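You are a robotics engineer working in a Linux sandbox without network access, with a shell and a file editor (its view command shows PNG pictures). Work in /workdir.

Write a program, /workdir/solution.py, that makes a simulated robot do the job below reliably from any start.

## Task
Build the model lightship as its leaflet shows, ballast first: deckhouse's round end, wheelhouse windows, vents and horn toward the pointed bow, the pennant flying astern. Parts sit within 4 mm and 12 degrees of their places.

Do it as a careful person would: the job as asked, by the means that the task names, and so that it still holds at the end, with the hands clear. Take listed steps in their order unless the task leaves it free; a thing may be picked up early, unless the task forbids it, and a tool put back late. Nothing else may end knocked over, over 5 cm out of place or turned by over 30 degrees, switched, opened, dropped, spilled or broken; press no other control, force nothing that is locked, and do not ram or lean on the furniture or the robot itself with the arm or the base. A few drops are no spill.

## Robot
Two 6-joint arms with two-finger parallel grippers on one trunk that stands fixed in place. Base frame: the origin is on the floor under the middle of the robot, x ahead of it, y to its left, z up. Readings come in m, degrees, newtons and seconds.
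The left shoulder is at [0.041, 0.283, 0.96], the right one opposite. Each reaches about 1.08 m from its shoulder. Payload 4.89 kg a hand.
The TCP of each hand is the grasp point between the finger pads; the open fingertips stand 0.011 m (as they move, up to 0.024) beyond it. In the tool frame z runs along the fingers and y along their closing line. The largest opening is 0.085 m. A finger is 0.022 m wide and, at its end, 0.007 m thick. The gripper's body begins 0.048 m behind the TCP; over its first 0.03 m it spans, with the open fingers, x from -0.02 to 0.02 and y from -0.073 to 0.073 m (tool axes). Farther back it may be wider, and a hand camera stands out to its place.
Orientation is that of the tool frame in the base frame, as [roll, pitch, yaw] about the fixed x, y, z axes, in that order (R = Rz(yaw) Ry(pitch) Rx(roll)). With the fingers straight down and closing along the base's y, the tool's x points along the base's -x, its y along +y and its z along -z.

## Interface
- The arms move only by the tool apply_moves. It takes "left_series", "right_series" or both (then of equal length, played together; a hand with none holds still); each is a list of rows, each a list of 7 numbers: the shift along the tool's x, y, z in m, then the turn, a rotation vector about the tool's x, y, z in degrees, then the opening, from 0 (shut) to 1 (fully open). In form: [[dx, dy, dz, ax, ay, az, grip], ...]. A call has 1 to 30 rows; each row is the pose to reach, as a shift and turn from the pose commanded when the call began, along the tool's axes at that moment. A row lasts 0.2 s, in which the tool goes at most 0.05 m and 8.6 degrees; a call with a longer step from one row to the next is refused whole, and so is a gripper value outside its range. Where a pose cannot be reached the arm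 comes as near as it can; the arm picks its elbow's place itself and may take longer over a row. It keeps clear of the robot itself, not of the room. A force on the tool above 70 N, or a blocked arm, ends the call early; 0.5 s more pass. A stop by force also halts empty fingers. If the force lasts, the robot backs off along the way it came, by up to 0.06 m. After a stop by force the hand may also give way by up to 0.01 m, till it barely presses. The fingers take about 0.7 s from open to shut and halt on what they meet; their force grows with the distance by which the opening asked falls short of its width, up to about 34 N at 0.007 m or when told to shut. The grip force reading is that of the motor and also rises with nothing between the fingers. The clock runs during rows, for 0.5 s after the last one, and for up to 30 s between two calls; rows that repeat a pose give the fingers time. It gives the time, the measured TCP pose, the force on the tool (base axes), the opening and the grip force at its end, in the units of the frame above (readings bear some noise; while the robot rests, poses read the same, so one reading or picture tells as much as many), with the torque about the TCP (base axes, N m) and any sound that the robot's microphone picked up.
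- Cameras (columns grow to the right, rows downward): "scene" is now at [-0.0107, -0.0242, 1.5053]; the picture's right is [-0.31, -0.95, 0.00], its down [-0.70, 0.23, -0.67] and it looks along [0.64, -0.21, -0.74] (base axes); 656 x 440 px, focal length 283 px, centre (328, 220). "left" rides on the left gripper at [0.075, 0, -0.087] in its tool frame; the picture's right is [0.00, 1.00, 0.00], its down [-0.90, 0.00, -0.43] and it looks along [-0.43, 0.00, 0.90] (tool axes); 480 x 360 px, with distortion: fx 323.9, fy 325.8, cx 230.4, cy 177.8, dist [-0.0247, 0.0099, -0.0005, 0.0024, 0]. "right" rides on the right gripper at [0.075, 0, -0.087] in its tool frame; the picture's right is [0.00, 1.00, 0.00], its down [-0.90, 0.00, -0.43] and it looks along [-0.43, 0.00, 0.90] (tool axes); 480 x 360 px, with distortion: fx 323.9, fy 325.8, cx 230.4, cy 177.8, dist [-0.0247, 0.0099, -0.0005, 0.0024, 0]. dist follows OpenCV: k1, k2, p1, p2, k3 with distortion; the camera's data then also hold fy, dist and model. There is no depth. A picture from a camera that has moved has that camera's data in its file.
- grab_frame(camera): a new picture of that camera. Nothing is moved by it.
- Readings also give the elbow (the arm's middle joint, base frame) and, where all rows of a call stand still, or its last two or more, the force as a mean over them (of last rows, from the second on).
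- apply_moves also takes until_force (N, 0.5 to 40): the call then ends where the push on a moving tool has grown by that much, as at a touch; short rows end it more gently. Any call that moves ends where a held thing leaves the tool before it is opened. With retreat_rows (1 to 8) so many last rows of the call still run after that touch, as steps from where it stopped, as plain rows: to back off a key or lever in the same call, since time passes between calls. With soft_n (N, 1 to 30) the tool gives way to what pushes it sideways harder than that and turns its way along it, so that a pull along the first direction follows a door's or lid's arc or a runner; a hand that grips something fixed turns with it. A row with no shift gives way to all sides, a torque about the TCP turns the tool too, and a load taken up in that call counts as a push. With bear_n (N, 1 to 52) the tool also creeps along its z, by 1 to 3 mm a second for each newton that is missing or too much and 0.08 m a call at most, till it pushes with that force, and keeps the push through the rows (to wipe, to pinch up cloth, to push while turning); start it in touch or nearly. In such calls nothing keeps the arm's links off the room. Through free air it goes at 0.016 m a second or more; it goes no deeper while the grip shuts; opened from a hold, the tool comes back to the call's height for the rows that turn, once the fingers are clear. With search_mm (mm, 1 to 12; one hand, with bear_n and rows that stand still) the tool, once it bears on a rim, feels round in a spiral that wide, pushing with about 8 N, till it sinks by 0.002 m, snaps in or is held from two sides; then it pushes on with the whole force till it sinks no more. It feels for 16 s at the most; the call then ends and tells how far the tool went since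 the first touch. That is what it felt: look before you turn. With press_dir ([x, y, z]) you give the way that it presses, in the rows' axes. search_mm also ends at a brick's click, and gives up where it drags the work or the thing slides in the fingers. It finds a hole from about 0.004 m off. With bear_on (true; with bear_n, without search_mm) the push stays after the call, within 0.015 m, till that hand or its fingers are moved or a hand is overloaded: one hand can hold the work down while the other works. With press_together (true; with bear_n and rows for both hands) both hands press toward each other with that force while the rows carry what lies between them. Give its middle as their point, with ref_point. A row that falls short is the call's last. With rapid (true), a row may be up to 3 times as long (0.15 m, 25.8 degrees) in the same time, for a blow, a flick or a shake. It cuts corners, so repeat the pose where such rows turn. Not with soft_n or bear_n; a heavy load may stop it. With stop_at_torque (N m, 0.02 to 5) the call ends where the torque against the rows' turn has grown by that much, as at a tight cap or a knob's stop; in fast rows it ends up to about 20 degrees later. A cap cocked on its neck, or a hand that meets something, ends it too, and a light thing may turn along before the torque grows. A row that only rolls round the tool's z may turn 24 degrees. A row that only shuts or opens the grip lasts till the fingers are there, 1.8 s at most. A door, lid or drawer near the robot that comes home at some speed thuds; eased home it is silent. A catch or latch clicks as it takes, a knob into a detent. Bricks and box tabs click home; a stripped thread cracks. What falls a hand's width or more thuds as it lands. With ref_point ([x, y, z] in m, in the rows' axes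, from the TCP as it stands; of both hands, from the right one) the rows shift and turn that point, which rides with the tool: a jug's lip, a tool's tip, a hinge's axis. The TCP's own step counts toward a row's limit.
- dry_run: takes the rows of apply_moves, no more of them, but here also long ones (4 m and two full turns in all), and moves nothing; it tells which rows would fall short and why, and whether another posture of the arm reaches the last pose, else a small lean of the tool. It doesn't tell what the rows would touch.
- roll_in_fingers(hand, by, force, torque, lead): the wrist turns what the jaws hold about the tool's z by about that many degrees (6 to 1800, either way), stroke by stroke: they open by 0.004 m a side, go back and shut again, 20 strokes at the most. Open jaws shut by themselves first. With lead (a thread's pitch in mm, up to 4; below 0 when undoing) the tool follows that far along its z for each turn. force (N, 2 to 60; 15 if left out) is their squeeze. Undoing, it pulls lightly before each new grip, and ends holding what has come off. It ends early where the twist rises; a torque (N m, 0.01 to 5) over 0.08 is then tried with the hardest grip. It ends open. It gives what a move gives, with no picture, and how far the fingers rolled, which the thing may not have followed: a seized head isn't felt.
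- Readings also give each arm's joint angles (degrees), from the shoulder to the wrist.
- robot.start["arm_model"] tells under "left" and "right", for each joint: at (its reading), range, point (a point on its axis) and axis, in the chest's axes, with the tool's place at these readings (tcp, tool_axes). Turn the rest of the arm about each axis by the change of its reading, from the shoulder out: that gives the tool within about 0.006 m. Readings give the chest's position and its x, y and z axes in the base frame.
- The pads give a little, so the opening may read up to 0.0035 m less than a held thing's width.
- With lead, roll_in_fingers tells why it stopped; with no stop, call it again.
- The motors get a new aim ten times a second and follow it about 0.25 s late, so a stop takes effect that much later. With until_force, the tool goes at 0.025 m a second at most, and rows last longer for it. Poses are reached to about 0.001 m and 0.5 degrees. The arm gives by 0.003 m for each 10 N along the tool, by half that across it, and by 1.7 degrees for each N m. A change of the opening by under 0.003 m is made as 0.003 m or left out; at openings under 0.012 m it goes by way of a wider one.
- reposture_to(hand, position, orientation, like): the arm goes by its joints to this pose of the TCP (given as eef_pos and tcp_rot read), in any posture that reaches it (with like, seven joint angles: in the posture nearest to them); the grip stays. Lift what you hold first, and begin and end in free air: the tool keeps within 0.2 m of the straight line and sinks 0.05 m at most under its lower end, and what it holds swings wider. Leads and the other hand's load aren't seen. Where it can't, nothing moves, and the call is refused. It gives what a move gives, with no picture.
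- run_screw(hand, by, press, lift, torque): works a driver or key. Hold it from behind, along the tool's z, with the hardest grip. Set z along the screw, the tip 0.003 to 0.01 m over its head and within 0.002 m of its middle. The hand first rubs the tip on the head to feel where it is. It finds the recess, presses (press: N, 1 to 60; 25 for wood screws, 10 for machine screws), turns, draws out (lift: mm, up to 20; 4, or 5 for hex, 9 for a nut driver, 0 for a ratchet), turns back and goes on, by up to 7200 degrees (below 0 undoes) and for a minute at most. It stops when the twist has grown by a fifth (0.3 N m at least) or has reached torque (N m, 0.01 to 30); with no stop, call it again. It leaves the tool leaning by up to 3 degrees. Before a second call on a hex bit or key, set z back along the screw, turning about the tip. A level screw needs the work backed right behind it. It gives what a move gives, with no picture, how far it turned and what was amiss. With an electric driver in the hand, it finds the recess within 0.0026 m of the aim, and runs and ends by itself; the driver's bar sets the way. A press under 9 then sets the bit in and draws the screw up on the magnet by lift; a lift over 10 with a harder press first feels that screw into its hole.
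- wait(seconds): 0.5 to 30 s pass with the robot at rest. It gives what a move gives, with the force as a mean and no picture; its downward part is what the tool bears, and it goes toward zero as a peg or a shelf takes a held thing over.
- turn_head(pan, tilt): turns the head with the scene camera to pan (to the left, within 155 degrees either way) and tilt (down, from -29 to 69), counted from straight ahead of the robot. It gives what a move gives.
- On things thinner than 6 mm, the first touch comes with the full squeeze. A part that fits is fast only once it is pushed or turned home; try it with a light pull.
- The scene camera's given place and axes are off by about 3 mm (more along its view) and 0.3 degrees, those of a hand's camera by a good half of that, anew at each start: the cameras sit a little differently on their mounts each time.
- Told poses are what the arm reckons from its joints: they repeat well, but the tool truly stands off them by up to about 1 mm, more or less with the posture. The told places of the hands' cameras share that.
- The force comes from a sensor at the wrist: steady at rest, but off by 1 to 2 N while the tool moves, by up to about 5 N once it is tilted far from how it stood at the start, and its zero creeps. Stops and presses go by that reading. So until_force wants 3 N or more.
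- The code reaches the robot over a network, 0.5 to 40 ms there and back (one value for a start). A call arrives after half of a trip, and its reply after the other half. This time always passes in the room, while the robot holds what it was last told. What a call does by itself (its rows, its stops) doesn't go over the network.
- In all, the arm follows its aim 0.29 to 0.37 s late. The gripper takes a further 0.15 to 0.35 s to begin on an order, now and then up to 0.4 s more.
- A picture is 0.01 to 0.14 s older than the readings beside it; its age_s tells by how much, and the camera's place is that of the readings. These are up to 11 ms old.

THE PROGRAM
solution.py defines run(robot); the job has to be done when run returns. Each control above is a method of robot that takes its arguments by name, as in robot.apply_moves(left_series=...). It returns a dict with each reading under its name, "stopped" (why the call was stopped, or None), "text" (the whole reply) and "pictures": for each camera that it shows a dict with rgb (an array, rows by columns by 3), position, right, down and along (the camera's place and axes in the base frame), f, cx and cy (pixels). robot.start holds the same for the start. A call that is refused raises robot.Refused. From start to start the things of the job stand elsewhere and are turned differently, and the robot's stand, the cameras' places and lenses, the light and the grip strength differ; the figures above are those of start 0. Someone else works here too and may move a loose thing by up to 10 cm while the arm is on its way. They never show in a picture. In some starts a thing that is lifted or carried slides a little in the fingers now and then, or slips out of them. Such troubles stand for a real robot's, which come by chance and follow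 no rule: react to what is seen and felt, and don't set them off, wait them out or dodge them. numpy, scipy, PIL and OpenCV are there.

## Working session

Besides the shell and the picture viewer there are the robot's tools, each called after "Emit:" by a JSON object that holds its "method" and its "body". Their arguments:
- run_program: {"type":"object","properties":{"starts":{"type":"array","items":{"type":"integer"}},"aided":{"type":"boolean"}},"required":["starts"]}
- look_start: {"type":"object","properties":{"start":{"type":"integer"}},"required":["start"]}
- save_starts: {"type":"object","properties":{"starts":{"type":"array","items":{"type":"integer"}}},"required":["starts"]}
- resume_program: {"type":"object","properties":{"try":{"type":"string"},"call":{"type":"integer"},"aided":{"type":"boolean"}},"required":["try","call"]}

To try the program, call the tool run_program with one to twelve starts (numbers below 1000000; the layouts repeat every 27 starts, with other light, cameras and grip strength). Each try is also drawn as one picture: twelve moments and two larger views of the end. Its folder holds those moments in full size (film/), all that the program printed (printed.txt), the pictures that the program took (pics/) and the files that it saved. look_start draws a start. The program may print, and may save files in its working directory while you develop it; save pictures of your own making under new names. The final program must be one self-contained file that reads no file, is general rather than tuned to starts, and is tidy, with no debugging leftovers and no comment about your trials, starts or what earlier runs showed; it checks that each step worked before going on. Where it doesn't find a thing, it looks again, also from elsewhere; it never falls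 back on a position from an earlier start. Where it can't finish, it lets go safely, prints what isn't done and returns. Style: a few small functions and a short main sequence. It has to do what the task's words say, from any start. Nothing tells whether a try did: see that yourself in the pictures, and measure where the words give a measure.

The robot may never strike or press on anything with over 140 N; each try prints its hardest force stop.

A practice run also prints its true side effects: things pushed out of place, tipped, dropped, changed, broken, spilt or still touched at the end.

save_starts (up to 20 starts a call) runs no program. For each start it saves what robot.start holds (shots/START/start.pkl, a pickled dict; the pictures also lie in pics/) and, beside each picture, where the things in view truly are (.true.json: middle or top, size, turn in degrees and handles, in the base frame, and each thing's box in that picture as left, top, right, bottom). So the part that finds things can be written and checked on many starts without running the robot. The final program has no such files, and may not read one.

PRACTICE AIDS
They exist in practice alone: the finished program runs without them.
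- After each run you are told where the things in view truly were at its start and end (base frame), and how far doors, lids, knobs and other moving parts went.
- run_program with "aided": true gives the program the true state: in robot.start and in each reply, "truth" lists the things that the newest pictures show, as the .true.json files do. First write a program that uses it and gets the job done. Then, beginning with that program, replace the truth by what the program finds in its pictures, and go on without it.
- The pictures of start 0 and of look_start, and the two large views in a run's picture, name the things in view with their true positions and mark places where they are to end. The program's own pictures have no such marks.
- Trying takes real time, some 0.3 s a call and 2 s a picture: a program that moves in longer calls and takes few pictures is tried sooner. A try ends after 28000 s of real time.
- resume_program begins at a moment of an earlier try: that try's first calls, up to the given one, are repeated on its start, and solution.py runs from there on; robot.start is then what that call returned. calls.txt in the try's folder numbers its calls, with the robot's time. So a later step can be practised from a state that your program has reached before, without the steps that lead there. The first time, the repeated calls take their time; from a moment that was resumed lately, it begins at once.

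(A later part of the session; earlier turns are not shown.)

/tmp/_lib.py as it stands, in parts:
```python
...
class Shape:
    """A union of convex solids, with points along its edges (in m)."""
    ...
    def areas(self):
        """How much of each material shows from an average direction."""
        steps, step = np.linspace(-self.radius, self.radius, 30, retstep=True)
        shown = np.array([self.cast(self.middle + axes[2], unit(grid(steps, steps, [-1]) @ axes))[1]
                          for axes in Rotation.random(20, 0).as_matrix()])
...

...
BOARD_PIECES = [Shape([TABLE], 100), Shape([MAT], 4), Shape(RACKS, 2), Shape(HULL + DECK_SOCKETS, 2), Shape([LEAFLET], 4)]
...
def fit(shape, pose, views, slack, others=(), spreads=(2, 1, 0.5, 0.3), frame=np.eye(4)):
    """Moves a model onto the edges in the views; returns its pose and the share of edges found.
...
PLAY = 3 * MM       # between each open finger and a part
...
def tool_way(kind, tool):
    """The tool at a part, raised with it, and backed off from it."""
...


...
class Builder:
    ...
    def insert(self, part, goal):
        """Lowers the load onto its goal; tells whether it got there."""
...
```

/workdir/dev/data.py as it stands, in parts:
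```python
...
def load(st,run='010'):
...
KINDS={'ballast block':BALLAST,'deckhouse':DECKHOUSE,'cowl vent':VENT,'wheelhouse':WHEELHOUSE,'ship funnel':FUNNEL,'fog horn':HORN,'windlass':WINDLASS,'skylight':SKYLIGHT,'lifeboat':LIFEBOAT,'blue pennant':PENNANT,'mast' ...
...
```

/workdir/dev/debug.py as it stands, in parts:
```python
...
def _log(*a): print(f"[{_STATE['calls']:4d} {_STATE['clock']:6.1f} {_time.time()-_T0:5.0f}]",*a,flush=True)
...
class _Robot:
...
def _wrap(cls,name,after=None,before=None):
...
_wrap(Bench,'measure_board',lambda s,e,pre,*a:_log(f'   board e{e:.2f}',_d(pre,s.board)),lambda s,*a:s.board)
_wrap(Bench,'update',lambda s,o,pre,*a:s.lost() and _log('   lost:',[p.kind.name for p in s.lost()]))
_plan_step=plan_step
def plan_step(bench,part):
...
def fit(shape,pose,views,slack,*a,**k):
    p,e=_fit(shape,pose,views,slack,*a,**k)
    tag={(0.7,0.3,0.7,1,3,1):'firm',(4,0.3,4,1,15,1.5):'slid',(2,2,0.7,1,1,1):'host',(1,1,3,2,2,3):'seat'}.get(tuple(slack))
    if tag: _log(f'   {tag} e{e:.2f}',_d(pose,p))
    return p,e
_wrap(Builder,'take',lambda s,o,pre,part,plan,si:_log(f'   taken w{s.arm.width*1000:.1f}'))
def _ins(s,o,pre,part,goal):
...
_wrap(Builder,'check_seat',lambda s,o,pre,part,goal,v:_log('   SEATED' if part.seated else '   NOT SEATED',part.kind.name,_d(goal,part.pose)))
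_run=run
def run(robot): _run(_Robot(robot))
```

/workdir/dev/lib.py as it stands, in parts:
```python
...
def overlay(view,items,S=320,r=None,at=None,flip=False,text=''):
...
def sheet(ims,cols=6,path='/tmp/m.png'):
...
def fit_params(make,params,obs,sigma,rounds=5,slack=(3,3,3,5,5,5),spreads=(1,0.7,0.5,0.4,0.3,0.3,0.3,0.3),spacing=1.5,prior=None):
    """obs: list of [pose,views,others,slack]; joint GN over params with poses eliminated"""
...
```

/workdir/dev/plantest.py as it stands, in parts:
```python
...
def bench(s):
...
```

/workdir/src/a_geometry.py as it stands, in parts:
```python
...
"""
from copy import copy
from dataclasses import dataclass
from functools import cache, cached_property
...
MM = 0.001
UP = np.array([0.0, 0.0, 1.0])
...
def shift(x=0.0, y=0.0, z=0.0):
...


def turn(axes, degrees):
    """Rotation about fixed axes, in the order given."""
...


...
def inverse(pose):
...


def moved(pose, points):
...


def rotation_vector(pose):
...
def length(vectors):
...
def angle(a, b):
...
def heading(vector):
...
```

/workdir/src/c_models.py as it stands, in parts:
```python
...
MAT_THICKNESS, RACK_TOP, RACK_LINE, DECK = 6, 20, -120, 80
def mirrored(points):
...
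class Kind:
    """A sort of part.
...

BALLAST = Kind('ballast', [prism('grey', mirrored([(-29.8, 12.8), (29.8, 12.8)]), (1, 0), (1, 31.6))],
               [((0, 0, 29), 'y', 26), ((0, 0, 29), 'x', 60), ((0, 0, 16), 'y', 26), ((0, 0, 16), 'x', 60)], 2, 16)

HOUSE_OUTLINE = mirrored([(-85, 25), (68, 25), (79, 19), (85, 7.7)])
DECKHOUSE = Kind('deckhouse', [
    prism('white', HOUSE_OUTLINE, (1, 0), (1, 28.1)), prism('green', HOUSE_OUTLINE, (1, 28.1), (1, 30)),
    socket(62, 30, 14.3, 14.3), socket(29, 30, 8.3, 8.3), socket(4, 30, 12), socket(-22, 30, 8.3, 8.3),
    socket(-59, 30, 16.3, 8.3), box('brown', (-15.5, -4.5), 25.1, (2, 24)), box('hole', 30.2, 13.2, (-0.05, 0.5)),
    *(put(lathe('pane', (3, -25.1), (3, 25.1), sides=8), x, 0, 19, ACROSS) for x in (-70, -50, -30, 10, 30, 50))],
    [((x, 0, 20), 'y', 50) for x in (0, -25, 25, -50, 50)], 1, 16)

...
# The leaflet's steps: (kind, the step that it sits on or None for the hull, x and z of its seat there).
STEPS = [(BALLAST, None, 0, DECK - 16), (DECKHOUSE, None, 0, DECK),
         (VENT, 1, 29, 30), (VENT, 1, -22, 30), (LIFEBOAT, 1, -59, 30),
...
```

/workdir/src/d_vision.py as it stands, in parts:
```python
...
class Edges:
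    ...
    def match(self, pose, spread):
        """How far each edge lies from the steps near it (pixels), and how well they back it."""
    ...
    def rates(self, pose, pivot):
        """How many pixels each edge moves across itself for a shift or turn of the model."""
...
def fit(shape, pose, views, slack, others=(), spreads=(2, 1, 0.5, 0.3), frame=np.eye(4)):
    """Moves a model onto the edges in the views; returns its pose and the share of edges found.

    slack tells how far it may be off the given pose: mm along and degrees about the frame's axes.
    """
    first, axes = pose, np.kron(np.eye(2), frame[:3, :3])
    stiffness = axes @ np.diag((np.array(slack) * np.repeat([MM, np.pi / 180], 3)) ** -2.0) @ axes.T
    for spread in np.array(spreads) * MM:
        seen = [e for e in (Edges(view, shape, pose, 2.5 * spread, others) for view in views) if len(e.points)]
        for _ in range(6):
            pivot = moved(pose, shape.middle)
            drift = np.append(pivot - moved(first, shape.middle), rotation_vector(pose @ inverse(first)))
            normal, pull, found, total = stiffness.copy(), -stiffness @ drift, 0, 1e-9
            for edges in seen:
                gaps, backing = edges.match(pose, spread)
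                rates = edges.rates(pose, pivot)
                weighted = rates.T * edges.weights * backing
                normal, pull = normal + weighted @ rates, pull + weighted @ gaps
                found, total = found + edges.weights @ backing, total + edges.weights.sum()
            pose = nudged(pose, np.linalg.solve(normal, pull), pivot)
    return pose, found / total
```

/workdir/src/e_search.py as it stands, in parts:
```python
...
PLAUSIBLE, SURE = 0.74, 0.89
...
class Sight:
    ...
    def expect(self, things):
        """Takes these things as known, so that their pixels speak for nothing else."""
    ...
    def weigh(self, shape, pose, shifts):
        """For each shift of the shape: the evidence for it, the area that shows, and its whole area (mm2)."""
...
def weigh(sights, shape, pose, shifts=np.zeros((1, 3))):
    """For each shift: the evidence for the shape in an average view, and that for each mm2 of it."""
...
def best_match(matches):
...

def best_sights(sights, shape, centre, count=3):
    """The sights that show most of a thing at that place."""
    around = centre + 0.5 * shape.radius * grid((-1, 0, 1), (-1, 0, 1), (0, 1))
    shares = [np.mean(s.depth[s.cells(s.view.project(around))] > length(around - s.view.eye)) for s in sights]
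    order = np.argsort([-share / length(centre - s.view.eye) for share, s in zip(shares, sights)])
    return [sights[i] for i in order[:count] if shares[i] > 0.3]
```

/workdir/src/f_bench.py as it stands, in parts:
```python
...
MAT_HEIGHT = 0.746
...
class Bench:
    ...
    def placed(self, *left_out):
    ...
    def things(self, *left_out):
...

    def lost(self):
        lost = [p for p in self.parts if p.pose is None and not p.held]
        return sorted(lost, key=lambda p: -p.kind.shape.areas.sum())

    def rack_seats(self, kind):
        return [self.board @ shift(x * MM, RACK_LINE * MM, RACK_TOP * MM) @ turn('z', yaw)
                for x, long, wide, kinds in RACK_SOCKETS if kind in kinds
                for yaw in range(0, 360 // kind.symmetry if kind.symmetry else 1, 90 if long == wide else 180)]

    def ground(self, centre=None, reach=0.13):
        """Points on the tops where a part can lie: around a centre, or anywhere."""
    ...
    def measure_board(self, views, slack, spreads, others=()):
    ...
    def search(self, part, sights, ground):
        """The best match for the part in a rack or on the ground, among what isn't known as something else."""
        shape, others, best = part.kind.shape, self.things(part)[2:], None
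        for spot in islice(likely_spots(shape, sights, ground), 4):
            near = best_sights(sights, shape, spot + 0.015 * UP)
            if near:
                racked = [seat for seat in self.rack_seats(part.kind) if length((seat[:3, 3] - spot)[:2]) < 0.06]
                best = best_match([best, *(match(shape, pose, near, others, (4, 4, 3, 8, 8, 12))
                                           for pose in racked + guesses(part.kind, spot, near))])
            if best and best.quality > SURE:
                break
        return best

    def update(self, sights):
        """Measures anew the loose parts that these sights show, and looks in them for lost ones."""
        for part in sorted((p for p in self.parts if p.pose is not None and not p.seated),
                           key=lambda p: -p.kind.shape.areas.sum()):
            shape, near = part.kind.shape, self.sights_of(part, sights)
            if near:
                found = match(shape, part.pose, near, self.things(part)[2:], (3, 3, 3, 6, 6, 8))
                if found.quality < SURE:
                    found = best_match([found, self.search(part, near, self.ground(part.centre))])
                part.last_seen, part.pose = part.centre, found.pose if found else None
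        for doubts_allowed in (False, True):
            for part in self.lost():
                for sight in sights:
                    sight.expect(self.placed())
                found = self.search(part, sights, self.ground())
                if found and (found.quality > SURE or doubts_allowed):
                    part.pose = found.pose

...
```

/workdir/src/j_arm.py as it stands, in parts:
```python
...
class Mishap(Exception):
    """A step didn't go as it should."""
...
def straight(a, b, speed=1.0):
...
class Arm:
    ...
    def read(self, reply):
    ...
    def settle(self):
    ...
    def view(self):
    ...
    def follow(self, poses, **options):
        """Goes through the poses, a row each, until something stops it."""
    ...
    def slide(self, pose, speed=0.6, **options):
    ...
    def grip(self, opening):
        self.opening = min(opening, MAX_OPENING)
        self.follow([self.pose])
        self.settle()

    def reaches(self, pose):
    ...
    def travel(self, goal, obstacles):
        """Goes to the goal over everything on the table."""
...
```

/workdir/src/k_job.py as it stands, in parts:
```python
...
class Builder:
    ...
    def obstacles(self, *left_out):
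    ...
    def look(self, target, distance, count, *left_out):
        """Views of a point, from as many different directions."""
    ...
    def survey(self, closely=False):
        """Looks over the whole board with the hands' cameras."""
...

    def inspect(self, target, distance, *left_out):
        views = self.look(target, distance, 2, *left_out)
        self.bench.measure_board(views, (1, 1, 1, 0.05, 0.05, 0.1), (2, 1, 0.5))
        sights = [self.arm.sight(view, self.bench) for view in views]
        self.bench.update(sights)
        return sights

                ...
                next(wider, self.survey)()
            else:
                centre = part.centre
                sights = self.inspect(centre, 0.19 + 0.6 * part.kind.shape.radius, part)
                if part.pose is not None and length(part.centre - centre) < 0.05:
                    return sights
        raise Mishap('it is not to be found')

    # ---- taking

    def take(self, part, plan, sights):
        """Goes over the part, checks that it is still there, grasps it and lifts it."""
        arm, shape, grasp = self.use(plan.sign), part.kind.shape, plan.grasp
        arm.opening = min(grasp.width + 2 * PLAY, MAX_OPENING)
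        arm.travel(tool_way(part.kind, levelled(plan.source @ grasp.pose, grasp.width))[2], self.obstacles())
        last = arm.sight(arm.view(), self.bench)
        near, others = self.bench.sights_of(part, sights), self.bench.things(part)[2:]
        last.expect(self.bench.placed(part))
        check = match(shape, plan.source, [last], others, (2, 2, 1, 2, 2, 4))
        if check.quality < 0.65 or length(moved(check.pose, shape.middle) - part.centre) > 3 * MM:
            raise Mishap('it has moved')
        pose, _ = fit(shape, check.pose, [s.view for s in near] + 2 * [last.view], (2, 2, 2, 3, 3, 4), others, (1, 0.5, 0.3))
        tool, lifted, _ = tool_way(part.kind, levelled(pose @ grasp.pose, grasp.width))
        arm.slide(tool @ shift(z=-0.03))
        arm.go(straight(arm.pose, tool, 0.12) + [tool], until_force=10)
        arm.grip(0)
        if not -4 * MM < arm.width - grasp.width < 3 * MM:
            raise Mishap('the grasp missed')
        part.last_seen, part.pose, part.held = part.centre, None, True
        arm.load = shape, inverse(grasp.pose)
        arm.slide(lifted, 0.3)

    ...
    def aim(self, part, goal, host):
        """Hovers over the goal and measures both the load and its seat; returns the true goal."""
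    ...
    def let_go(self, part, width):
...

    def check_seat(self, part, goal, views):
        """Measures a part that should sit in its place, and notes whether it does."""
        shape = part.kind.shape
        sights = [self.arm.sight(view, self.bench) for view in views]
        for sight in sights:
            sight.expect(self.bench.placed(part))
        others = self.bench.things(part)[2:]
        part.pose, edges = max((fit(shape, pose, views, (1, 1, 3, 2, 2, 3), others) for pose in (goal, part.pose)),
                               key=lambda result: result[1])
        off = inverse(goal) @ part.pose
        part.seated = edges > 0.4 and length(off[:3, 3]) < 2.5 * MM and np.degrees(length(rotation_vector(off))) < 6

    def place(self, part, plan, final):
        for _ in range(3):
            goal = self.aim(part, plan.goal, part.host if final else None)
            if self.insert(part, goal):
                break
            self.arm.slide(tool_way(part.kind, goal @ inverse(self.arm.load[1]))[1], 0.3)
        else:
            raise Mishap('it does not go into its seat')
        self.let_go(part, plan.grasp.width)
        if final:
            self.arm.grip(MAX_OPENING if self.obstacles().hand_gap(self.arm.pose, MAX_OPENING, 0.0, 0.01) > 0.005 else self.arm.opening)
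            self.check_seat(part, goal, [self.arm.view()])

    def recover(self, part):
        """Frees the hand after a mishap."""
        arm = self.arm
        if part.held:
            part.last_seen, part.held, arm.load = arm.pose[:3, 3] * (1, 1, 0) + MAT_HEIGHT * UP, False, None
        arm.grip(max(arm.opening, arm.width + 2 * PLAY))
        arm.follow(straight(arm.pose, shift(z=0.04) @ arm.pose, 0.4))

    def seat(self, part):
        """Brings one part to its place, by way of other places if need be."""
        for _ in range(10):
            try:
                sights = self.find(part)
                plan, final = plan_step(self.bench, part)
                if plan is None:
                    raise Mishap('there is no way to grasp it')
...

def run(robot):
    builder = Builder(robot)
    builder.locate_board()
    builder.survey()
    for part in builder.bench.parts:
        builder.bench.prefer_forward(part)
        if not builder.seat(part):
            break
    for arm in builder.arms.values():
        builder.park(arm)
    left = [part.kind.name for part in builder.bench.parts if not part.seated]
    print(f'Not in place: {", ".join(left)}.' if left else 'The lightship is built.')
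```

View /tmp/m.png

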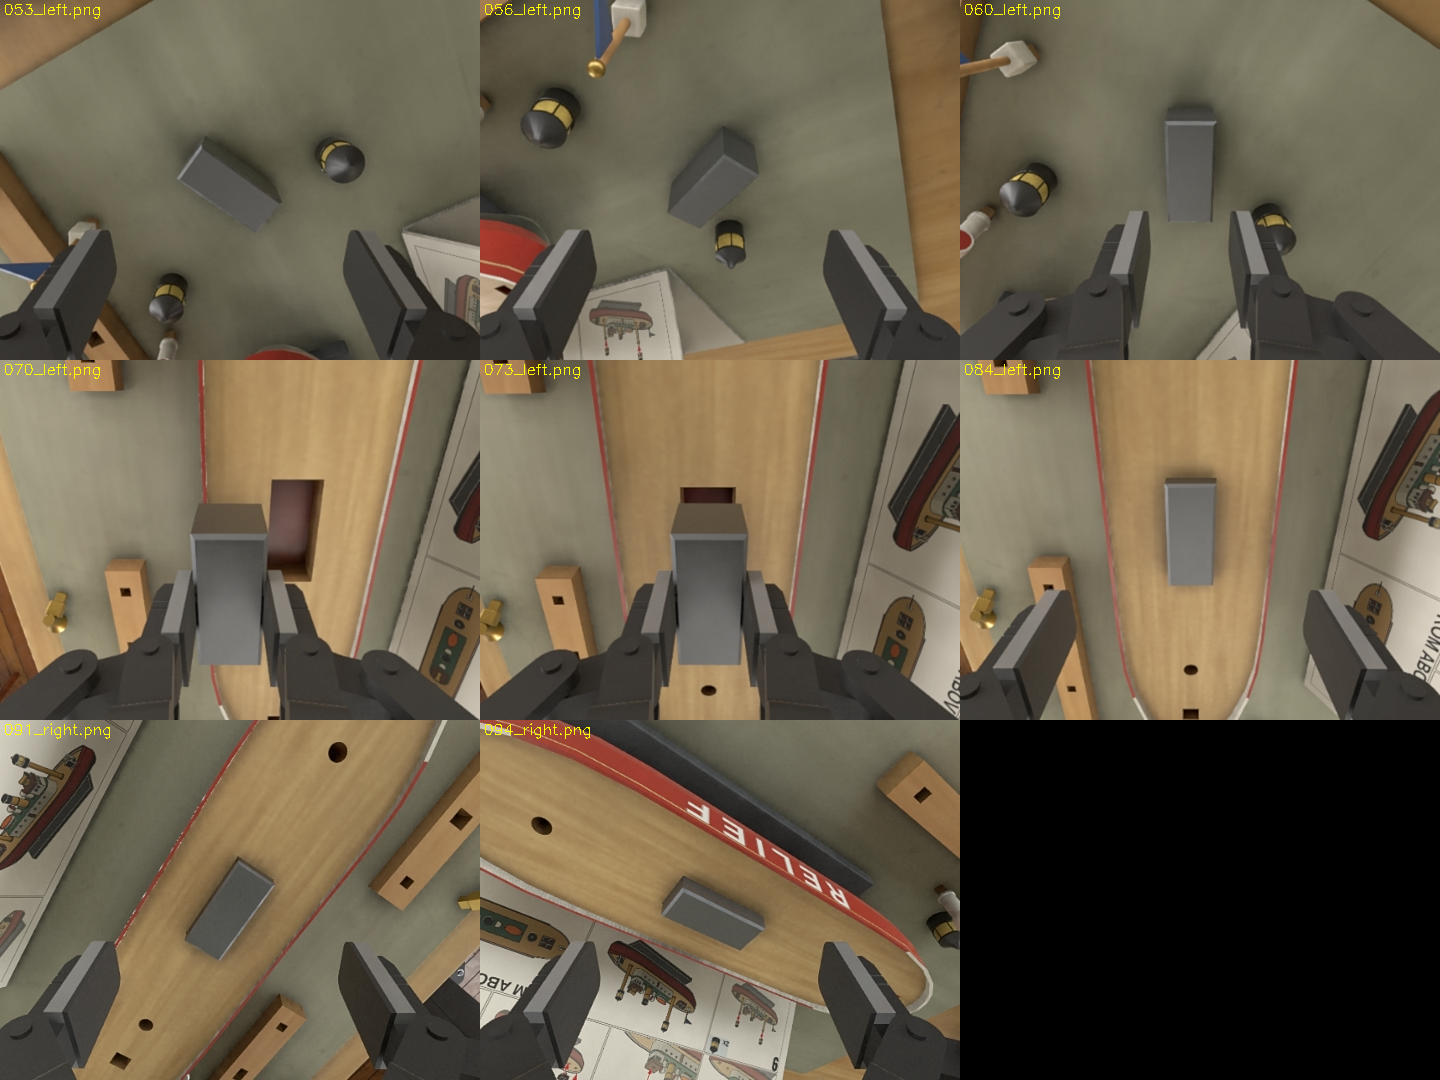

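```bash
cd /workdir; export OMP_NUM_THREADS=1; df -h /workdir | tail -1; cat > /tmp/g.py <<'E'
import sys; sys.path.insert(0,'/workdir/dev')
from data import *
Hs,GT=pickle.load(open('dev/gt.pkl','rb'))
def make(a,b,h,c,cb):
    return [('grey',np.array([(sx*(a-i),sy*(b-i),z) for i,z in((cb,0),(0,cb),(0,h-c),(c,h)) for sx in(1,-1) for sy in(1,-1)]))]
obs=[]
for s in Hs:
    d=load(s); vs=[v['view'] for v in d['views'] if v['tag']=='ballast block']
    for n,p in GT[s]:
        if n=='ballast block' and vs:
            print(s,len(vs),p[2,:3]); obs.append([p,vs,[(b,Hs[s]) for b in BOARD_PIECES[2:]]+[(KINDS[m].shape,q) for m,q in GT[s] if m!=n],(3,3,3,5,5,5)])
for c0 in(0.8,1.5):
  r=fit_params(make,dict(a=30,b=13,h=32,c=c0,cb=c0),[list(o) for o in obs],0.3,rounds=6); print(r)
sh=Shape(make(**r[0])); ims=[]
for o in obs:
    p,e=fit(sh,o[0],o[1],o[3],o[2]); ims+=[overlay(v,[(sh,p)],text=f'{e:.2f}') for v in o[1]]
sheet(ims,5)
E
python3 /tmp/g.py
```

```text
/dev/vda        252G  2.1G   80G   3% /
4 3 [0.01 0.04 1.  ]
5 3 [0.02 0.01 1.  ]
6 3 [0.03 0.04 1.  ]
({'a': 29.67, 'b': 12.41, 'h': 32.45, 'c': 0.14, 'cb': 0.34}, array([0.04, 0.04, 0.24, 0.05, 0.24]), array([0.67, 0.6 , 0.69]))
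({'a': 29.71, 'b': 12.45, 'h': 32.36, 'c': 0.19, 'cb': 1.13}, array([0.04, 0.04, 0.24, 0.05, 0.24]), array([0.67, 0.59, 0.68]))
```

View /tmp/m.png

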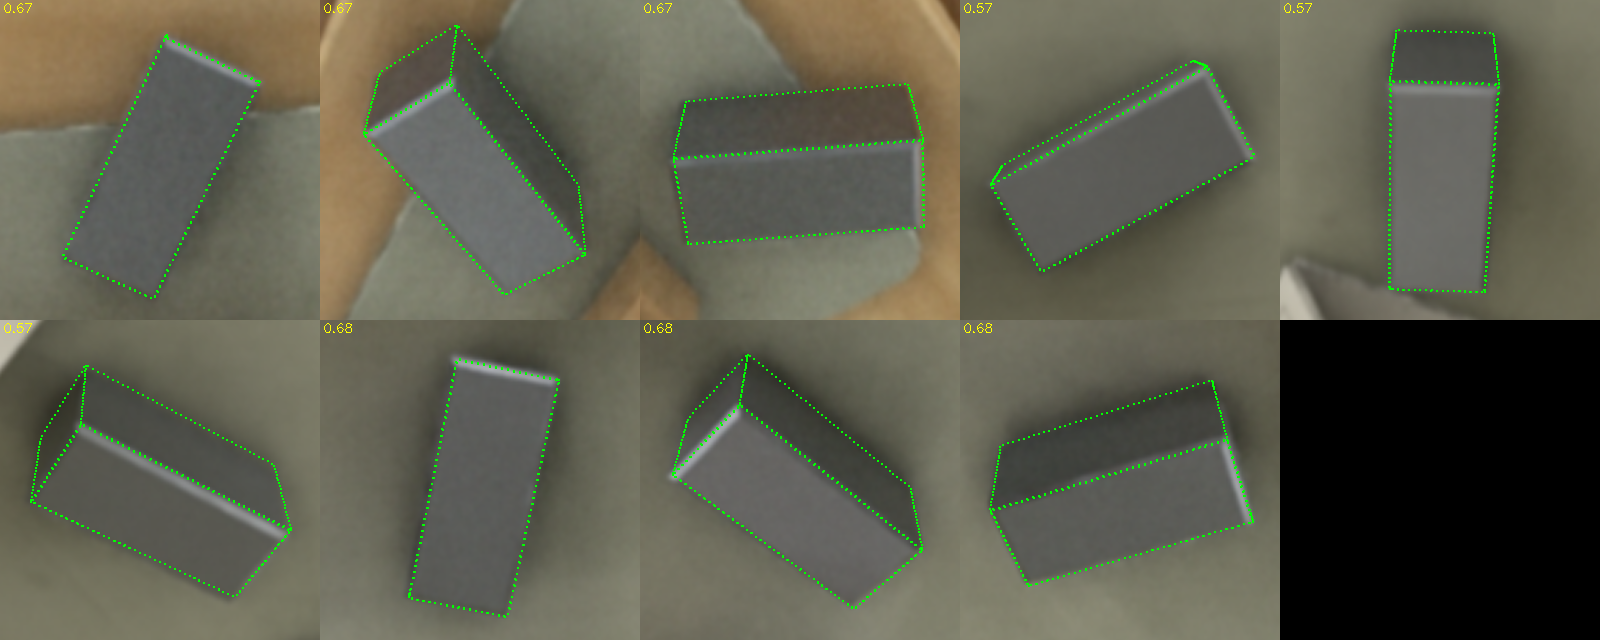

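```bash
cd /workdir; export OMP_NUM_THREADS=1; cat >> /tmp/g.py <<'E'
print()
for prm in [(29.8,12.8,31.6,.01,.01),(30,13,32,1,1),(30,13,32,1.5,1.5),(30,13,32,1.5,.01),(30,13,32,2,2),(29.8,12.8,32,1.2,1.2)]:
    sh=Shape(make(*prm)); out=[]
    for o,s in zip(obs,(4,5,6)):
        p0=o[0].copy(); p0[:3,:3]=turn('z',heading(p0[:3,0]))[:3,:3]; p0[2,3]=Hs[s][2,3]
        p,e=fit(sh,p0,o[1],o[3],o[2]); one=[fit(sh,p,[v],(3,3,.01,.01,.01,3),o[2])[0] for v in o[1]]
        out.append(f'e{e:.2f} z{(p[2,3]-Hs[s][2,3])*1000:.1f} tilt{angle(p[:3,2],UP):.1f} spread{max(length(a[:3,3]-b[:3,3]) for a in one for b in one)*1000:.2f}')
    print(prm,out)
E
python3 /tmp/g.py | tail -6
```

```text
(29.8, 12.8, 31.6, 0.01, 0.01) ['e0.65 z-2.2 tilt2.6 spread1.50', 'e0.54 z-0.9 tilt1.1 spread1.82', 'e0.68 z-1.0 tilt2.9 spread0.26']
(30, 13, 32, 1, 1) ['e0.66 z-2.0 tilt1.7 spread1.62', 'e0.53 z0.2 tilt2.3 spread0.89', 'e0.64 z-0.7 tilt2.8 spread0.51']
(30, 13, 32, 1.5, 1.5) ['e0.64 z-1.8 tilt0.1 spread1.18', 'e0.54 z0.2 tilt0.6 spread1.47', 'e0.62 z0.4 tilt0.9 spread0.19']
(30, 13, 32, 1.5, 0.01) ['e0.64 z-1.4 tilt0.8 spread1.14', 'e0.54 z0.3 tilt0.3 spread1.48', 'e0.63 z-0.2 tilt2.5 spread0.18']
(30, 13, 32, 2, 2) ['e0.62 z-1.6 tilt0.8 spread1.21', 'e0.52 z0.5 tilt0.9 spread1.39', 'e0.61 z0.8 tilt1.4 spread0.30']
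(29.8, 12.8, 32, 1.2, 1.2) ['e0.66 z-1.6 tilt0.4 spread1.32', 'e0.54 z0.2 tilt0.7 spread1.55', 'e0.64 z0.2 tilt1.4 spread0.36']
```

```bash
cd /workdir; export OMP_NUM_THREADS=1; python3 - <<'E'
p='/workdir/src/c_models.py'; s=open(p).read()
a=s.index("BALLAST = Kind("); b=s.index("HOUSE_OUTLINE =")
s=s[:a]+'''BALLAST = Kind('ballast', [
    ('grey', np.array([(x, y, z) for inset, z in ((1.5, 0), (0, 1.5), (0, 30.5), (1.5, 32))
                       for x, y in mirrored([(inset - 30, 13 - inset), (30 - inset, 13 - inset)])]))],
    [((0, 0, 31), 'y', 26), ((0, 0, 31), 'x', 60), ((0, 0, 16), 'y', 26), ((0, 0, 16), 'x', 60), ((0, 0, 16), 'z', 32)],
    2, 20)

'''+s[b:]
s=s.replace("(BALLAST, None, 0, DECK - 16)","(BALLAST, None, 0, DECK - 20)")
s=s.replace("for x in (0, -25, 25, -50, 50)], 1, 16)","for x in (0, -25, 25, -50, 50)], 1, 12)")
open(p,'w').write(s)

p='/workdir/src/d_vision.py'; s=open(p).read()
s=s.replace("weighted = rates.T * edges.weights * backing\n","weighted = rates.T * edges.weights * backing * min(1, 50 / edges.weights.sum())\n")
open(p,'w').write(s)

p='/workdir/src/e_search.py'; s=open(p).read()
s=s.replace("def best_sights(sights, shape, centre, count=3):","def best_sights(sights, shape, centre, least=0.3):").replace("order[:count] if shares[i] > 0.3]","order[:3] if shares[i] > least]")
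open(p,'w').write(s)

p='/workdir/src/f_bench.py'; s=open(p).read()
a=s.index("    def update(self")
s=s[:a]+'''    def measure(self, part, sights, thoroughly):
        """Measures a loose part anew if these sights show it; it is lost if it is gone from there."""
        shape, near = part.kind.shape, self.sights_of(part, sights, 0.3 if thoroughly else 0.7)
        if not near:
            return
        found = match(shape, part.pose, near, self.things(part)[2:], (3, 3, 3, 6, 6, 8))
        if thoroughly or weigh(near, shape, part.pose)[1][0] < 0.4:
            found = best_match([found, self.search(part, near, self.ground(part.centre))])
            part.last_seen, part.pose = part.centre, found.pose if found else None
        elif found.quality > SURE and len(near) > 1:
            part.pose = found.pose

    def update(self, sights, wanted=None):
        """Checks the loose parts that these sights show, and looks in them for lost ones."""
        for part in self.loose():
            if part.pose is not None:
                self.measure(part, sights, part is wanted)
        for least in (SURE, PLAUSIBLE):
            for part in self.loose():
                if part.pose is None:
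                    for sight in sights:
                        sight.expect(self.placed())
                    found = self.search(part, sights, self.ground())
                    part.pose = found.pose if found and found.quality > least else None

    def sights_of(self, part, sights, least=0.3):
        for sight in sights:
            sight.expect(self.placed(part))
        return best_sights(sights, part.kind.shape, part.centre, least)


'''
a=s.index("    def lost(self"); b=s.index("    def rack_seats")
s=s[:a]+'''    def loose(self):
        """The parts that are still to be seated, the largest first."""
        return sorted((p for p in self.parts if not p.seated and not p.held), key=lambda p: -p.kind.shape.areas.sum())

'''+s[b:]
s=s.replace('''                racked = [seat for seat in self.rack_seats(part.kind) if length((seat[:3, 3] - spot)[:2]) < 0.06]
''','''                racked = [seat for seat in seats if length((seat[:3, 3] - spot)[:2]) < 0.06]
''').replace('''        for spot in islice(likely_spots''','''        seats = self.rack_seats(part.kind) + ([self.goal(part)] if part.host is None or part.host.seated else [])
        for spot in islice(likely_spots''').replace("for the part in a rack or on the ground","for the part in a socket or on the ground")
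open(p,'w').write(s)

p='/workdir/src/j_arm.py'; s=open(p).read()
s=s.replace('''        self.follow([self.pose])
        self.settle()
''','''        self.follow([self.pose])
''')
open(p,'w').write(s)

p='/workdir/src/k_job.py'; s=open(p).read()
a=s.index("    def inspect(self"); b=s.index("    # ---- taking")
s=s[:a]+'''    def inspect(self, part, target, distance):
        """Looks for a part at a point, from two sides."""
        views = self.look(target, distance, 2, part)
        self.bench.measure_board(views, (1, 1, 1, 0.05, 0.05, 0.1), (2, 1, 0.5))
        sights = [self.arm.sight(view, self.bench) for view in views]
        self.bench.update(sights, part)
        return sights

    def find(self, part):
        """Gets a close look at the part, searching ever wider if it is lost; returns those sights."""
        searches = [self.survey, lambda: self.survey(closely=True)]
        if part.pose is not None or part.last_seen is not None:
            searches.insert(0, lambda: self.inspect(part, part.last_seen, 0.33))
        for _ in range(9):
            if part.pose is not None:
                centre = part.centre
                sights = self.inspect(part, centre, 0.19 + 0.6 * part.kind.shape.radius)
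                if part.pose is not None and length(part.centre - centre) < 0.05:
                    return sights
            elif searches:
                searches.pop(0)()
        return None

'''+s[b:]
s=s.replace('''        arm.grip(0)
        if not''','''        off = moved(inverse(arm.pose), tool[:3, 3])
        arm.grip(0)
        if not''').replace("arm.load = shape, inverse(grasp.pose)\n        arm.slide(lifted, 0.3)","arm.load, arm.taken_at = (shape, shift(off[0], 0, off[2]) @ inverse(grasp.pose)), (tool, arm.width)\n        arm.slide(lifted, 0.3)")
a=s.index("    def check_seat(self")
s=s[:a]+'''    def check_seat(self, part, goal, views):
        """Measures a part that should sit in its place, and notes whether it does."""
        part.pose, edges = fit(part.kind.shape, goal, views, (0.3, 0.3, 3, 1, 1, 2), self.bench.things(part)[2:], frame=goal)
        off = inverse(goal) @ part.pose
        part.seated = edges > 0.45 and length(off[:3, 3]) < 2.5 * MM and np.degrees(length(rotation_vector(off))) < 6
        return part.seated

    def place(self, part, plan, final):
        arm = self.arm
        for _ in range(3):
            goal = self.aim(part, plan.goal, part.host if final else None)
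            if self.insert(part, goal):
                break
            arm.slide(tool_way(part.kind, goal @ inverse(arm.load[1]))[1], 0.3)
        else:
            raise Mishap('it does not go into its seat')
        self.let_go(part, plan.grasp.width)
        if final and not self.check_seat(part, goal, [arm.view()]):
            self.check_seat(part, goal, self.look(part.centre, 0.2, 2, part))

    def put_back(self, part):
        """Lowers a part that can't be placed to where it was taken."""
        arm, (tool, width) = self.arm, self.arm.taken_at
        arm.slide(shift(z=0.02) @ arm.pose, 0.3)
        arm.travel(tool_way(part.kind, tool)[1], self.obstacles())
        arm.follow(straight(arm.pose, tool, 0.1), until_force=6)
        self.let_go(part, width)

    def recover(self, part):
        """Frees the hand after a mishap."""
        arm = self.arm
        arm.settle()
        if part.held and arm.width > arm.taken_at[1] - 5 * MM:
            with suppress(Mishap, self.robot.Refused):
                self.put_back(part)
        if part.held:
            part.last_seen, part.held, arm.load = arm.pose[:3, 3] * (1, 1, 0) + MAT_HEIGHT * UP, False, None
        arm.grip(max(arm.opening, arm.width + 2 * PLAY))
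        arm.follow(straight(arm.pose, shift(z=0.04) @ arm.pose, 0.4))

    def seat(self, part):
        """Brings one part to its place, by way of other places if need be."""
        for _ in range(10):
            try:
                sights = self.find(part)
                if sights is None:
                    print(f'{part.kind.name}: it is not to be found')
                    return False
                plan, final = plan_step(self.bench, part)
                if plan is None:
                    raise Mishap('there is no way to grasp it')
                self.take(part, plan, sights)
                self.place(part, plan, final)
            except (Mishap, self.robot.Refused) as mishap:
                print(f'{part.kind.name}: {mishap}')
                self.recover(part)
            if part.seated:
                return True
        return False


'''+s[s.index("def run(robot)"):]
open(p,'w').write(s)
p='/workdir/src/a_geometry.py'; s=open(p).read()
s=s.replace("from copy import copy\n","from contextlib import suppress\nfrom copy import copy\n"); open(p,'w').write(s)

p='/workdir/dev/debug.py'; s=open(p).read()
s=s.replace("_wrap(Bench,'update',lambda s,o,pre,*a:s.lost() and _log('   lost:',[p.kind.name for p in s.lost()]))","_wrap(Bench,'update',lambda s,o,pre,*a:any(p.pose is None for p in s.loose()) and _log('   lost:',[p.kind.name for p in s.loose() if p.pose is None]))")
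s=s.replace("(1,1,3,2,2,3):'seat'","(0.3,0.3,3,1,1,2):'seat'").replace("f'   taken w{s.arm.width*1000:.1f}')","f'   taken w{s.arm.width*1000:.1f}',(s.arm.load[1]@plan.grasp.pose)[:3,3]*1000)")
s=s.replace("_run=run\ndef run(robot): _run(_Robot(robot))","""_REC=[]
def _builder(s,o,pre,*a): _STATE['b']=s
_wrap(Builder,'__init__',_builder)
def _view(s,v,pre):
    import sys
    b=_STATE['b'].bench; f=sys._getframe(2); names=[]
    while f and len(names)<4: names.append(f.f_code.co_name); f=f.f_back
    _REC.append(dict(call=_STATE['calls'],side=s.side,tool=s.pose,width=s.width,corr=s.correction,tag=[n for n in names if n!='new'],board=b.board,parts=[(p.pose,p.seated,p.held) for p in b.parts],load=s.load and s.load[1]))
    _pickle.dump(_REC,open('rec.pkl','wb'))
_wrap(Arm,'view',_view)
def _rec(s,part):
    _STATE['n']=_STATE.get('n',0)+1; _log('MISHAP',part.kind.name)
    if _STATE['n']>_MAX: raise SystemError('too many mishaps')
_wrap(Builder,'recover',None,_rec)
_MAX=4
_run=run
def run(robot):
    try: _run(_Robot(robot))
    except SystemError as e: print(e)""")
open(p,'w').write(s)
E
./build.sh debug
```

```text
built
```

Emit:
{"method": "run_program", "body": {"starts": [3,7]}}

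```text
start 3: the program ran to its end; ended at 1139 s after 614 calls; force stops 0; side effects: none; picture: runs/012_start3/film.png
truly, at the start (base frame, m): ballast block middle [0.793, 0.155, 0.762], turned 113.0 degrees; deckhouse middle [0.526, -0.544, 0.76], turned -90.0 degrees; blue pennant middle [0.678, 0.182, 0.783], turned -36.0 degrees; skylight middle [0.6, 0.089, 0.762], turned 72.0 degrees; mast middle [0.65, 0.232, 0.814], turned -94.0 degrees; lifeboat middle [0.56, 0.032, 0.762], turned -106.0 degrees; cowl vent middle [0.682, 0.061, 0.77], turned 76.0 degrees; ship funnel middle [0.547, -0.368, 0.782], turned 23.0 degrees; cowl vent middle [0.699, -0.417, 0.771], turned -15.0 degrees; wheelhouse middle [0.647, -0.506, 0.77], turned 53.0 degrees; mast middle [0.599, -0.516, 0.815], turned -94.0 degrees; fog horn middle [0.549, -0.241, 0.756], turned -113.0 degrees; windlass middle [0.801, -0.439, 0.765], turned 84.0 degrees; masthead lantern middle [0.861, 0.133, 0.764], turned -32.0 degrees; masthead lantern middle [0.709, 0.099, 0.764], turned 52.0 degrees; lightship hull middle [0.745, -0.145, 0.791], turned -94.0 degrees
truly, at the end (base frame, m): deckhouse middle [0.745, -0.145, 0.841], turned -94.0 degrees; blue pennant middle [0.758, 0.055, 0.851], turned -94.0 degrees; skylight middle [0.754, 0.003, 0.83], turned 87.0 degrees; mast middle [0.752, -0.037, 0.874], turned -105.0 degrees; lifeboat middle [0.749, -0.086, 0.86], turned -94.0 degrees; cowl vent middle [0.747, -0.124, 0.868], turned -93.0 degrees; ship funnel middle [0.745, -0.149, 0.88], turned 83.0 degrees; cowl vent middle [0.743, -0.174, 0.868], turned -94.0 degrees; wheelhouse middle [0.74, -0.207, 0.868], turned -95.0 degrees; mast middle [0.737,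 -0.253, 0.874], turned -21.0 degrees; fog horn middle [0.739, -0.212, 0.9], turned -95.0 degrees; windlass middle [0.734, -0.299, 0.833], turned 86.0 degrees; masthead lantern middle [0.752, -0.036, 0.947], turned -41.0 degrees; masthead lantern middle [0.737, -0.253, 0.947], turned -54.0 degrees
ped in row 5 (right hand): the force on the tool changed by as much as was asked; the commanded pose now lies on the row's line, as far along as the tool got [-0.2, 0.3, 0.2] | 
[ 566 1067.3  1804]    stop: None [-0.2, 0.6, 6.4] | clock: 1067.3
[ 566 1067.3  1804]    inserted False [-0.33 -2.58 14.08]mm [-0.05 -0.04 -1.11]d [-0.2, 0.6, 6.4]
[ 573 1073.1  1822]    firm e0.77 [ 0.01 -0.13 -0.03]mm [-0.18  0.4  -0.03]d
[ 573 1073.1  1822]    slid e0.82 [-6.08  0.02 -0.53]mm [ 0.29 16.64  0.18]d
[ 573 1073.1  1822]    slid e0.82 [-3.61 -0.02  3.71]mm [ 0.3  16.67  0.2 ]d
[ 573 1073.1  1822]    host e0.80 [-0.49 -1.78  0.03]mm [-0.92  0.    0.  ]d
[ 575 1078.8  1838]    stop: stopped in row 11 (right hand): the force on the tool changed by as much as was asked; the commanded pose now lies on the row's line, as far along as the tool got [-0.7, 0.0, 0.3] | 
[ 575 1078.8  1838]    inserted True [ 0.21  0.08 -0.06]mm [ 0.27 -0.04  0.07]d [-0.7, 0.0, 0.3]
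[ 579 1082.9  1848]    seat e0.81 [ 1.54 -0.35  3.69]mm [ 0.57 -2.39  0.09]d
[ 579 1082.9  1848]    NOT SEATED lantern [ 1.54 -0.35  3.69]mm [ 0.57 -2.39  0.09]d
[ 585 1090.7  1854]    seat e0.83 [ 0.4  -0.52 -1.4 ]mm [ 0.46  3.22 -0.  ]d
[ 585 1090.7  1854]    SEATED lantern [ 0.4  -0.52 -1.4 ]mm [ 0.46  3.22 -0.  ]d
[ 593 1106.4  1865]    board e0.78 [ 0.17 -0.02 -0.29]mm [-0.   -0.01 -0.02]d
[ 593 1106.4  1866]    search lantern q1.07 c2.5 e0.82 at [-285.26   96.87   18.76] tilt 0
[ 593 1106.4  1866] PLAN lantern L cost 0.3 (grasp 0.0 w24) lean 0,0 tilt 0 from [-285.26   96.87   18.76]  0s
[ 596 1111.0  1869]    pregrasp q0.95 e0.73 [-0.04 -0.5  -0.25]mm [-0.65 -0.16 -0.03]d
[ 600 1117.9  1879]    taken w23.7 [-0.25  0.   -0.06]
[ 606 1124.1  1886]    firm e0.76 [-0.08 -0.23  0.05]mm [-0.31  0.1  -0.05]d
[ 606 1124.1  1886]    slid e0.76 [-0.1  -0.22  0.09]mm [-0.27  0.05 -0.12]d
[ 606 1124.1  1886]    slid e0.76 [-0.05 -0.22  5.01]mm [-0.27  0.07 -0.12]d
[ 606 1124.1  1886]    host e0.81 [ 0.4  -0.18 -0.27]mm [ 0.07 -0.29 -0.  ]d
[ 608 1129.2  1901]    stop: stopped in row 10 (left hand): the force on the tool changed by as much as was asked; the commanded pose now lies on the row's line, as far along as the tool got [0.1, -1.2, 0.2] | 
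[ 608 1129.2  1901]    inserted True [ 0.39 -0.15 -1.95]mm [-0.12  0.02  0.24]d [0.1, -1.2, 0.2]
[ 612 1133.3  1909]    seat e0.84 [-0.16  0.03  0.57]mm [-0.22  0.6  -0.12]d
[ 612 1133.3  1909]    SEATED lantern [-0.16  0.03  0.57]mm [-0.22  0.6  -0.12]d
The lightship is built.

start 7: the program ran to its end; ended at 877 s after 519 calls; force stops 0; side effects: none; picture: runs/012_start7/film.png
truly, at the start (base frame, m): ballast block middle [0.766, 0.353, 0.762], turned 133.0 degrees; deckhouse middle [0.851, -0.3, 0.761], turned 55.0 degrees; blue pennant middle [0.641, 0.401, 0.783], turned -75.0 degrees; skylight middle [0.508, 0.435, 0.756], turned 78.0 degrees; mast middle [0.599, 0.447, 0.814], turned -84.0 degrees; lifeboat middle [0.584, 0.188, 0.762], turned 76.0 degrees; cowl vent middle [0.828, 0.263, 0.77], turned 104.0 degrees; ship funnel middle [0.72, -0.298, 0.782], turned 180.0 degrees; cowl vent middle [0.85, -0.027, 0.771], turned 60.0 degrees; wheelhouse middle [0.714, -0.216, 0.77], turned 50.0 degrees; mast middle [0.673, -0.299, 0.815], turned -84.0 degrees; fog horn middle [0.597, -0.229, 0.756], turned 135.0 degrees; windlass middle [0.845, -0.16, 0.765], turned -95.0 degrees; masthead lantern middle [0.849, 0.342, 0.764], turned 53.0 degrees; masthead lantern middle [0.553, 0.345, 0.764], turned -73.0 degrees; lightship hull middle [0.755, 0.091, 0.791], turned -84.0 degrees
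truly, at the end (base frame, m): deckhouse middle [0.755, 0.092, 0.841], turned -84.0 degrees; blue pennant middle [0.735, 0.29, 0.851], turned -84.0 degrees; skylight middle [0.741, 0.238, 0.83], turned -84.0 degrees; mast middle [0.744, 0.198, 0.874], turned -114.0 degrees; lifeboat middle [0.749, 0.151, 0.86], turned -84.0 degrees; cowl vent middle [0.752, 0.114, 0.868], turned -85.0 degrees; ship funnel middle [0.755, 0.088, 0.88], turned -101.0 degrees; cowl vent middle [0.758, 0.063, 0.868], turned -84.0 degrees; wheelhouse middle [0.761, 0.03, 0.868], turned -84.0 degrees; mast middle [0.766, -0.017, 0.874], turned -64.0 degrees; fog horn middle [0.761, 0.025, 0.9], turned -84.0 degrees; windlass middle [0.77, -0.063, 0.833], turned -84.0 degrees; masthead lantern middle [0.765, -0.017, 0.947], turned 54.0 degrees; masthead lantern middle [0.744, 0.198, 0.947], turned -85.0 degrees
-0.   -0.29  0.  ]d
[ 468  799.8   876]    SEATED mast [ 0.19 -0.11 -1.27]mm [-0.   -0.29  0.  ]d
[ 474  808.0   882]    board e0.82 [ 0.   -0.04  0.06]mm [-0.  0.  0.]d
[ 474  808.0   882]    search lantern q1.03 c2.3 e0.79 at [-239.51  118.58   18.88] tilt 1
[ 474  808.0   883] PLAN lantern L cost 0.2 (grasp 0.0 w24) lean 1,1 tilt 1 from [-239.51  118.57   18.89]  0s
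[ 477  813.6   886]    pregrasp q1.04 e0.82 [ 0.22  0.31 -0.28]mm [ 0.29  0.17 -0.11]d
[ 481  820.3   895]    taken w23.4 [0.04 0.   0.07]
[ 487  827.1   904]    firm e0.78 [ 0.74  0.12 -0.49]mm [-0.21 -0.47  0.06]d
[ 487  827.1   904]    slid e0.79 [ 1.01  0.12 -0.93]mm [-0.21 -0.37  0.15]d
[ 487  827.1   904]    slid e0.78 [1.05 0.12 4.01]mm [-0.21 -0.36  0.17]d
[ 487  827.1   904]    host e0.76 [ 1.05  0.76 -0.16]mm [ 0.44 -0.09 -0.01]d
[ 489  831.8   915]    stop: stopped in row 10 (left hand): the force on the tool changed by as much as was asked; the commanded pose now lies on the row's line, as far along as the tool got [-0.2, -0.1, 0.4] | 
[ 489  831.8   915]    inserted True [-0.02 -0.08 -0.13]mm [-0.24  0.24 -0.3 ]d [-0.2, -0.1, 0.4]
[ 493  835.8   923]    seat e0.82 [-0.08 -0.27  0.07]mm [-0.07  0.64  0.05]d
[ 493  835.8   923]    SEATED lantern [-0.08 -0.27  0.07]mm [-0.07  0.64  0.05]d
[ 499  845.2   929]    board e0.76 [-0.06 -0.07 -0.03]mm [ 0.   -0.01 -0.06]d
[ 499  845.2   930]    search lantern q1.03 c2.3 e0.80 at [-273.39 -176.23   18.96] tilt 0
[ 499  845.2   931] PLAN lantern L cost 0.2 (grasp 0.0 w24) lean 0,0 tilt 0 from [-273.39 -176.24   18.96]  0s
[ 502  851.7   935]    pregrasp q1.01 e0.80 [ 0.42 -0.02 -0.31]mm [-0.29  0.16 -0.44]d
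[ 506  858.3   942]    taken w23.4 [0.27 0.   0.25]
[ 512  864.8   950]    firm e0.80 [ 0.02 -0.39 -0.43]mm [-0.62 -0.31 -0.02]d
[ 512  864.8   950]    slid e0.79 [ 0.14 -0.38 -0.66]mm [-0.58 -0.23 -0.08]d
[ 512  864.8   950]    slid e0.80 [ 0.16 -0.38  4.31]mm [-0.59 -0.22 -0.1 ]d
[ 512  864.8   950]    host e0.81 [ 0.71 -0.32  0.02]mm [-0.04 -0.31  0.03]d
[ 514  869.3   962]    stop: stopped in row 10 (left hand): the force on the tool changed by as much as was asked; the commanded pose now lies on the row's line, as far along as the tool got [-0.3, 0.1, -0.1] | 
[ 514  869.3   962]    inserted True [1.08 0.03 0.79]mm [ 0.12 -0.41  0.05]d [-0.3, 0.1, -0.1]
[ 518  873.3   970]    seat e0.82 [-0.21 -0.17  0.22]mm [ 0.04  0.71 -0.06]d
[ 518  873.3   970]    SEATED lantern [-0.21 -0.17  0.22]mm [ 0.04  0.71 -0.06]d
The lightship is built.
```

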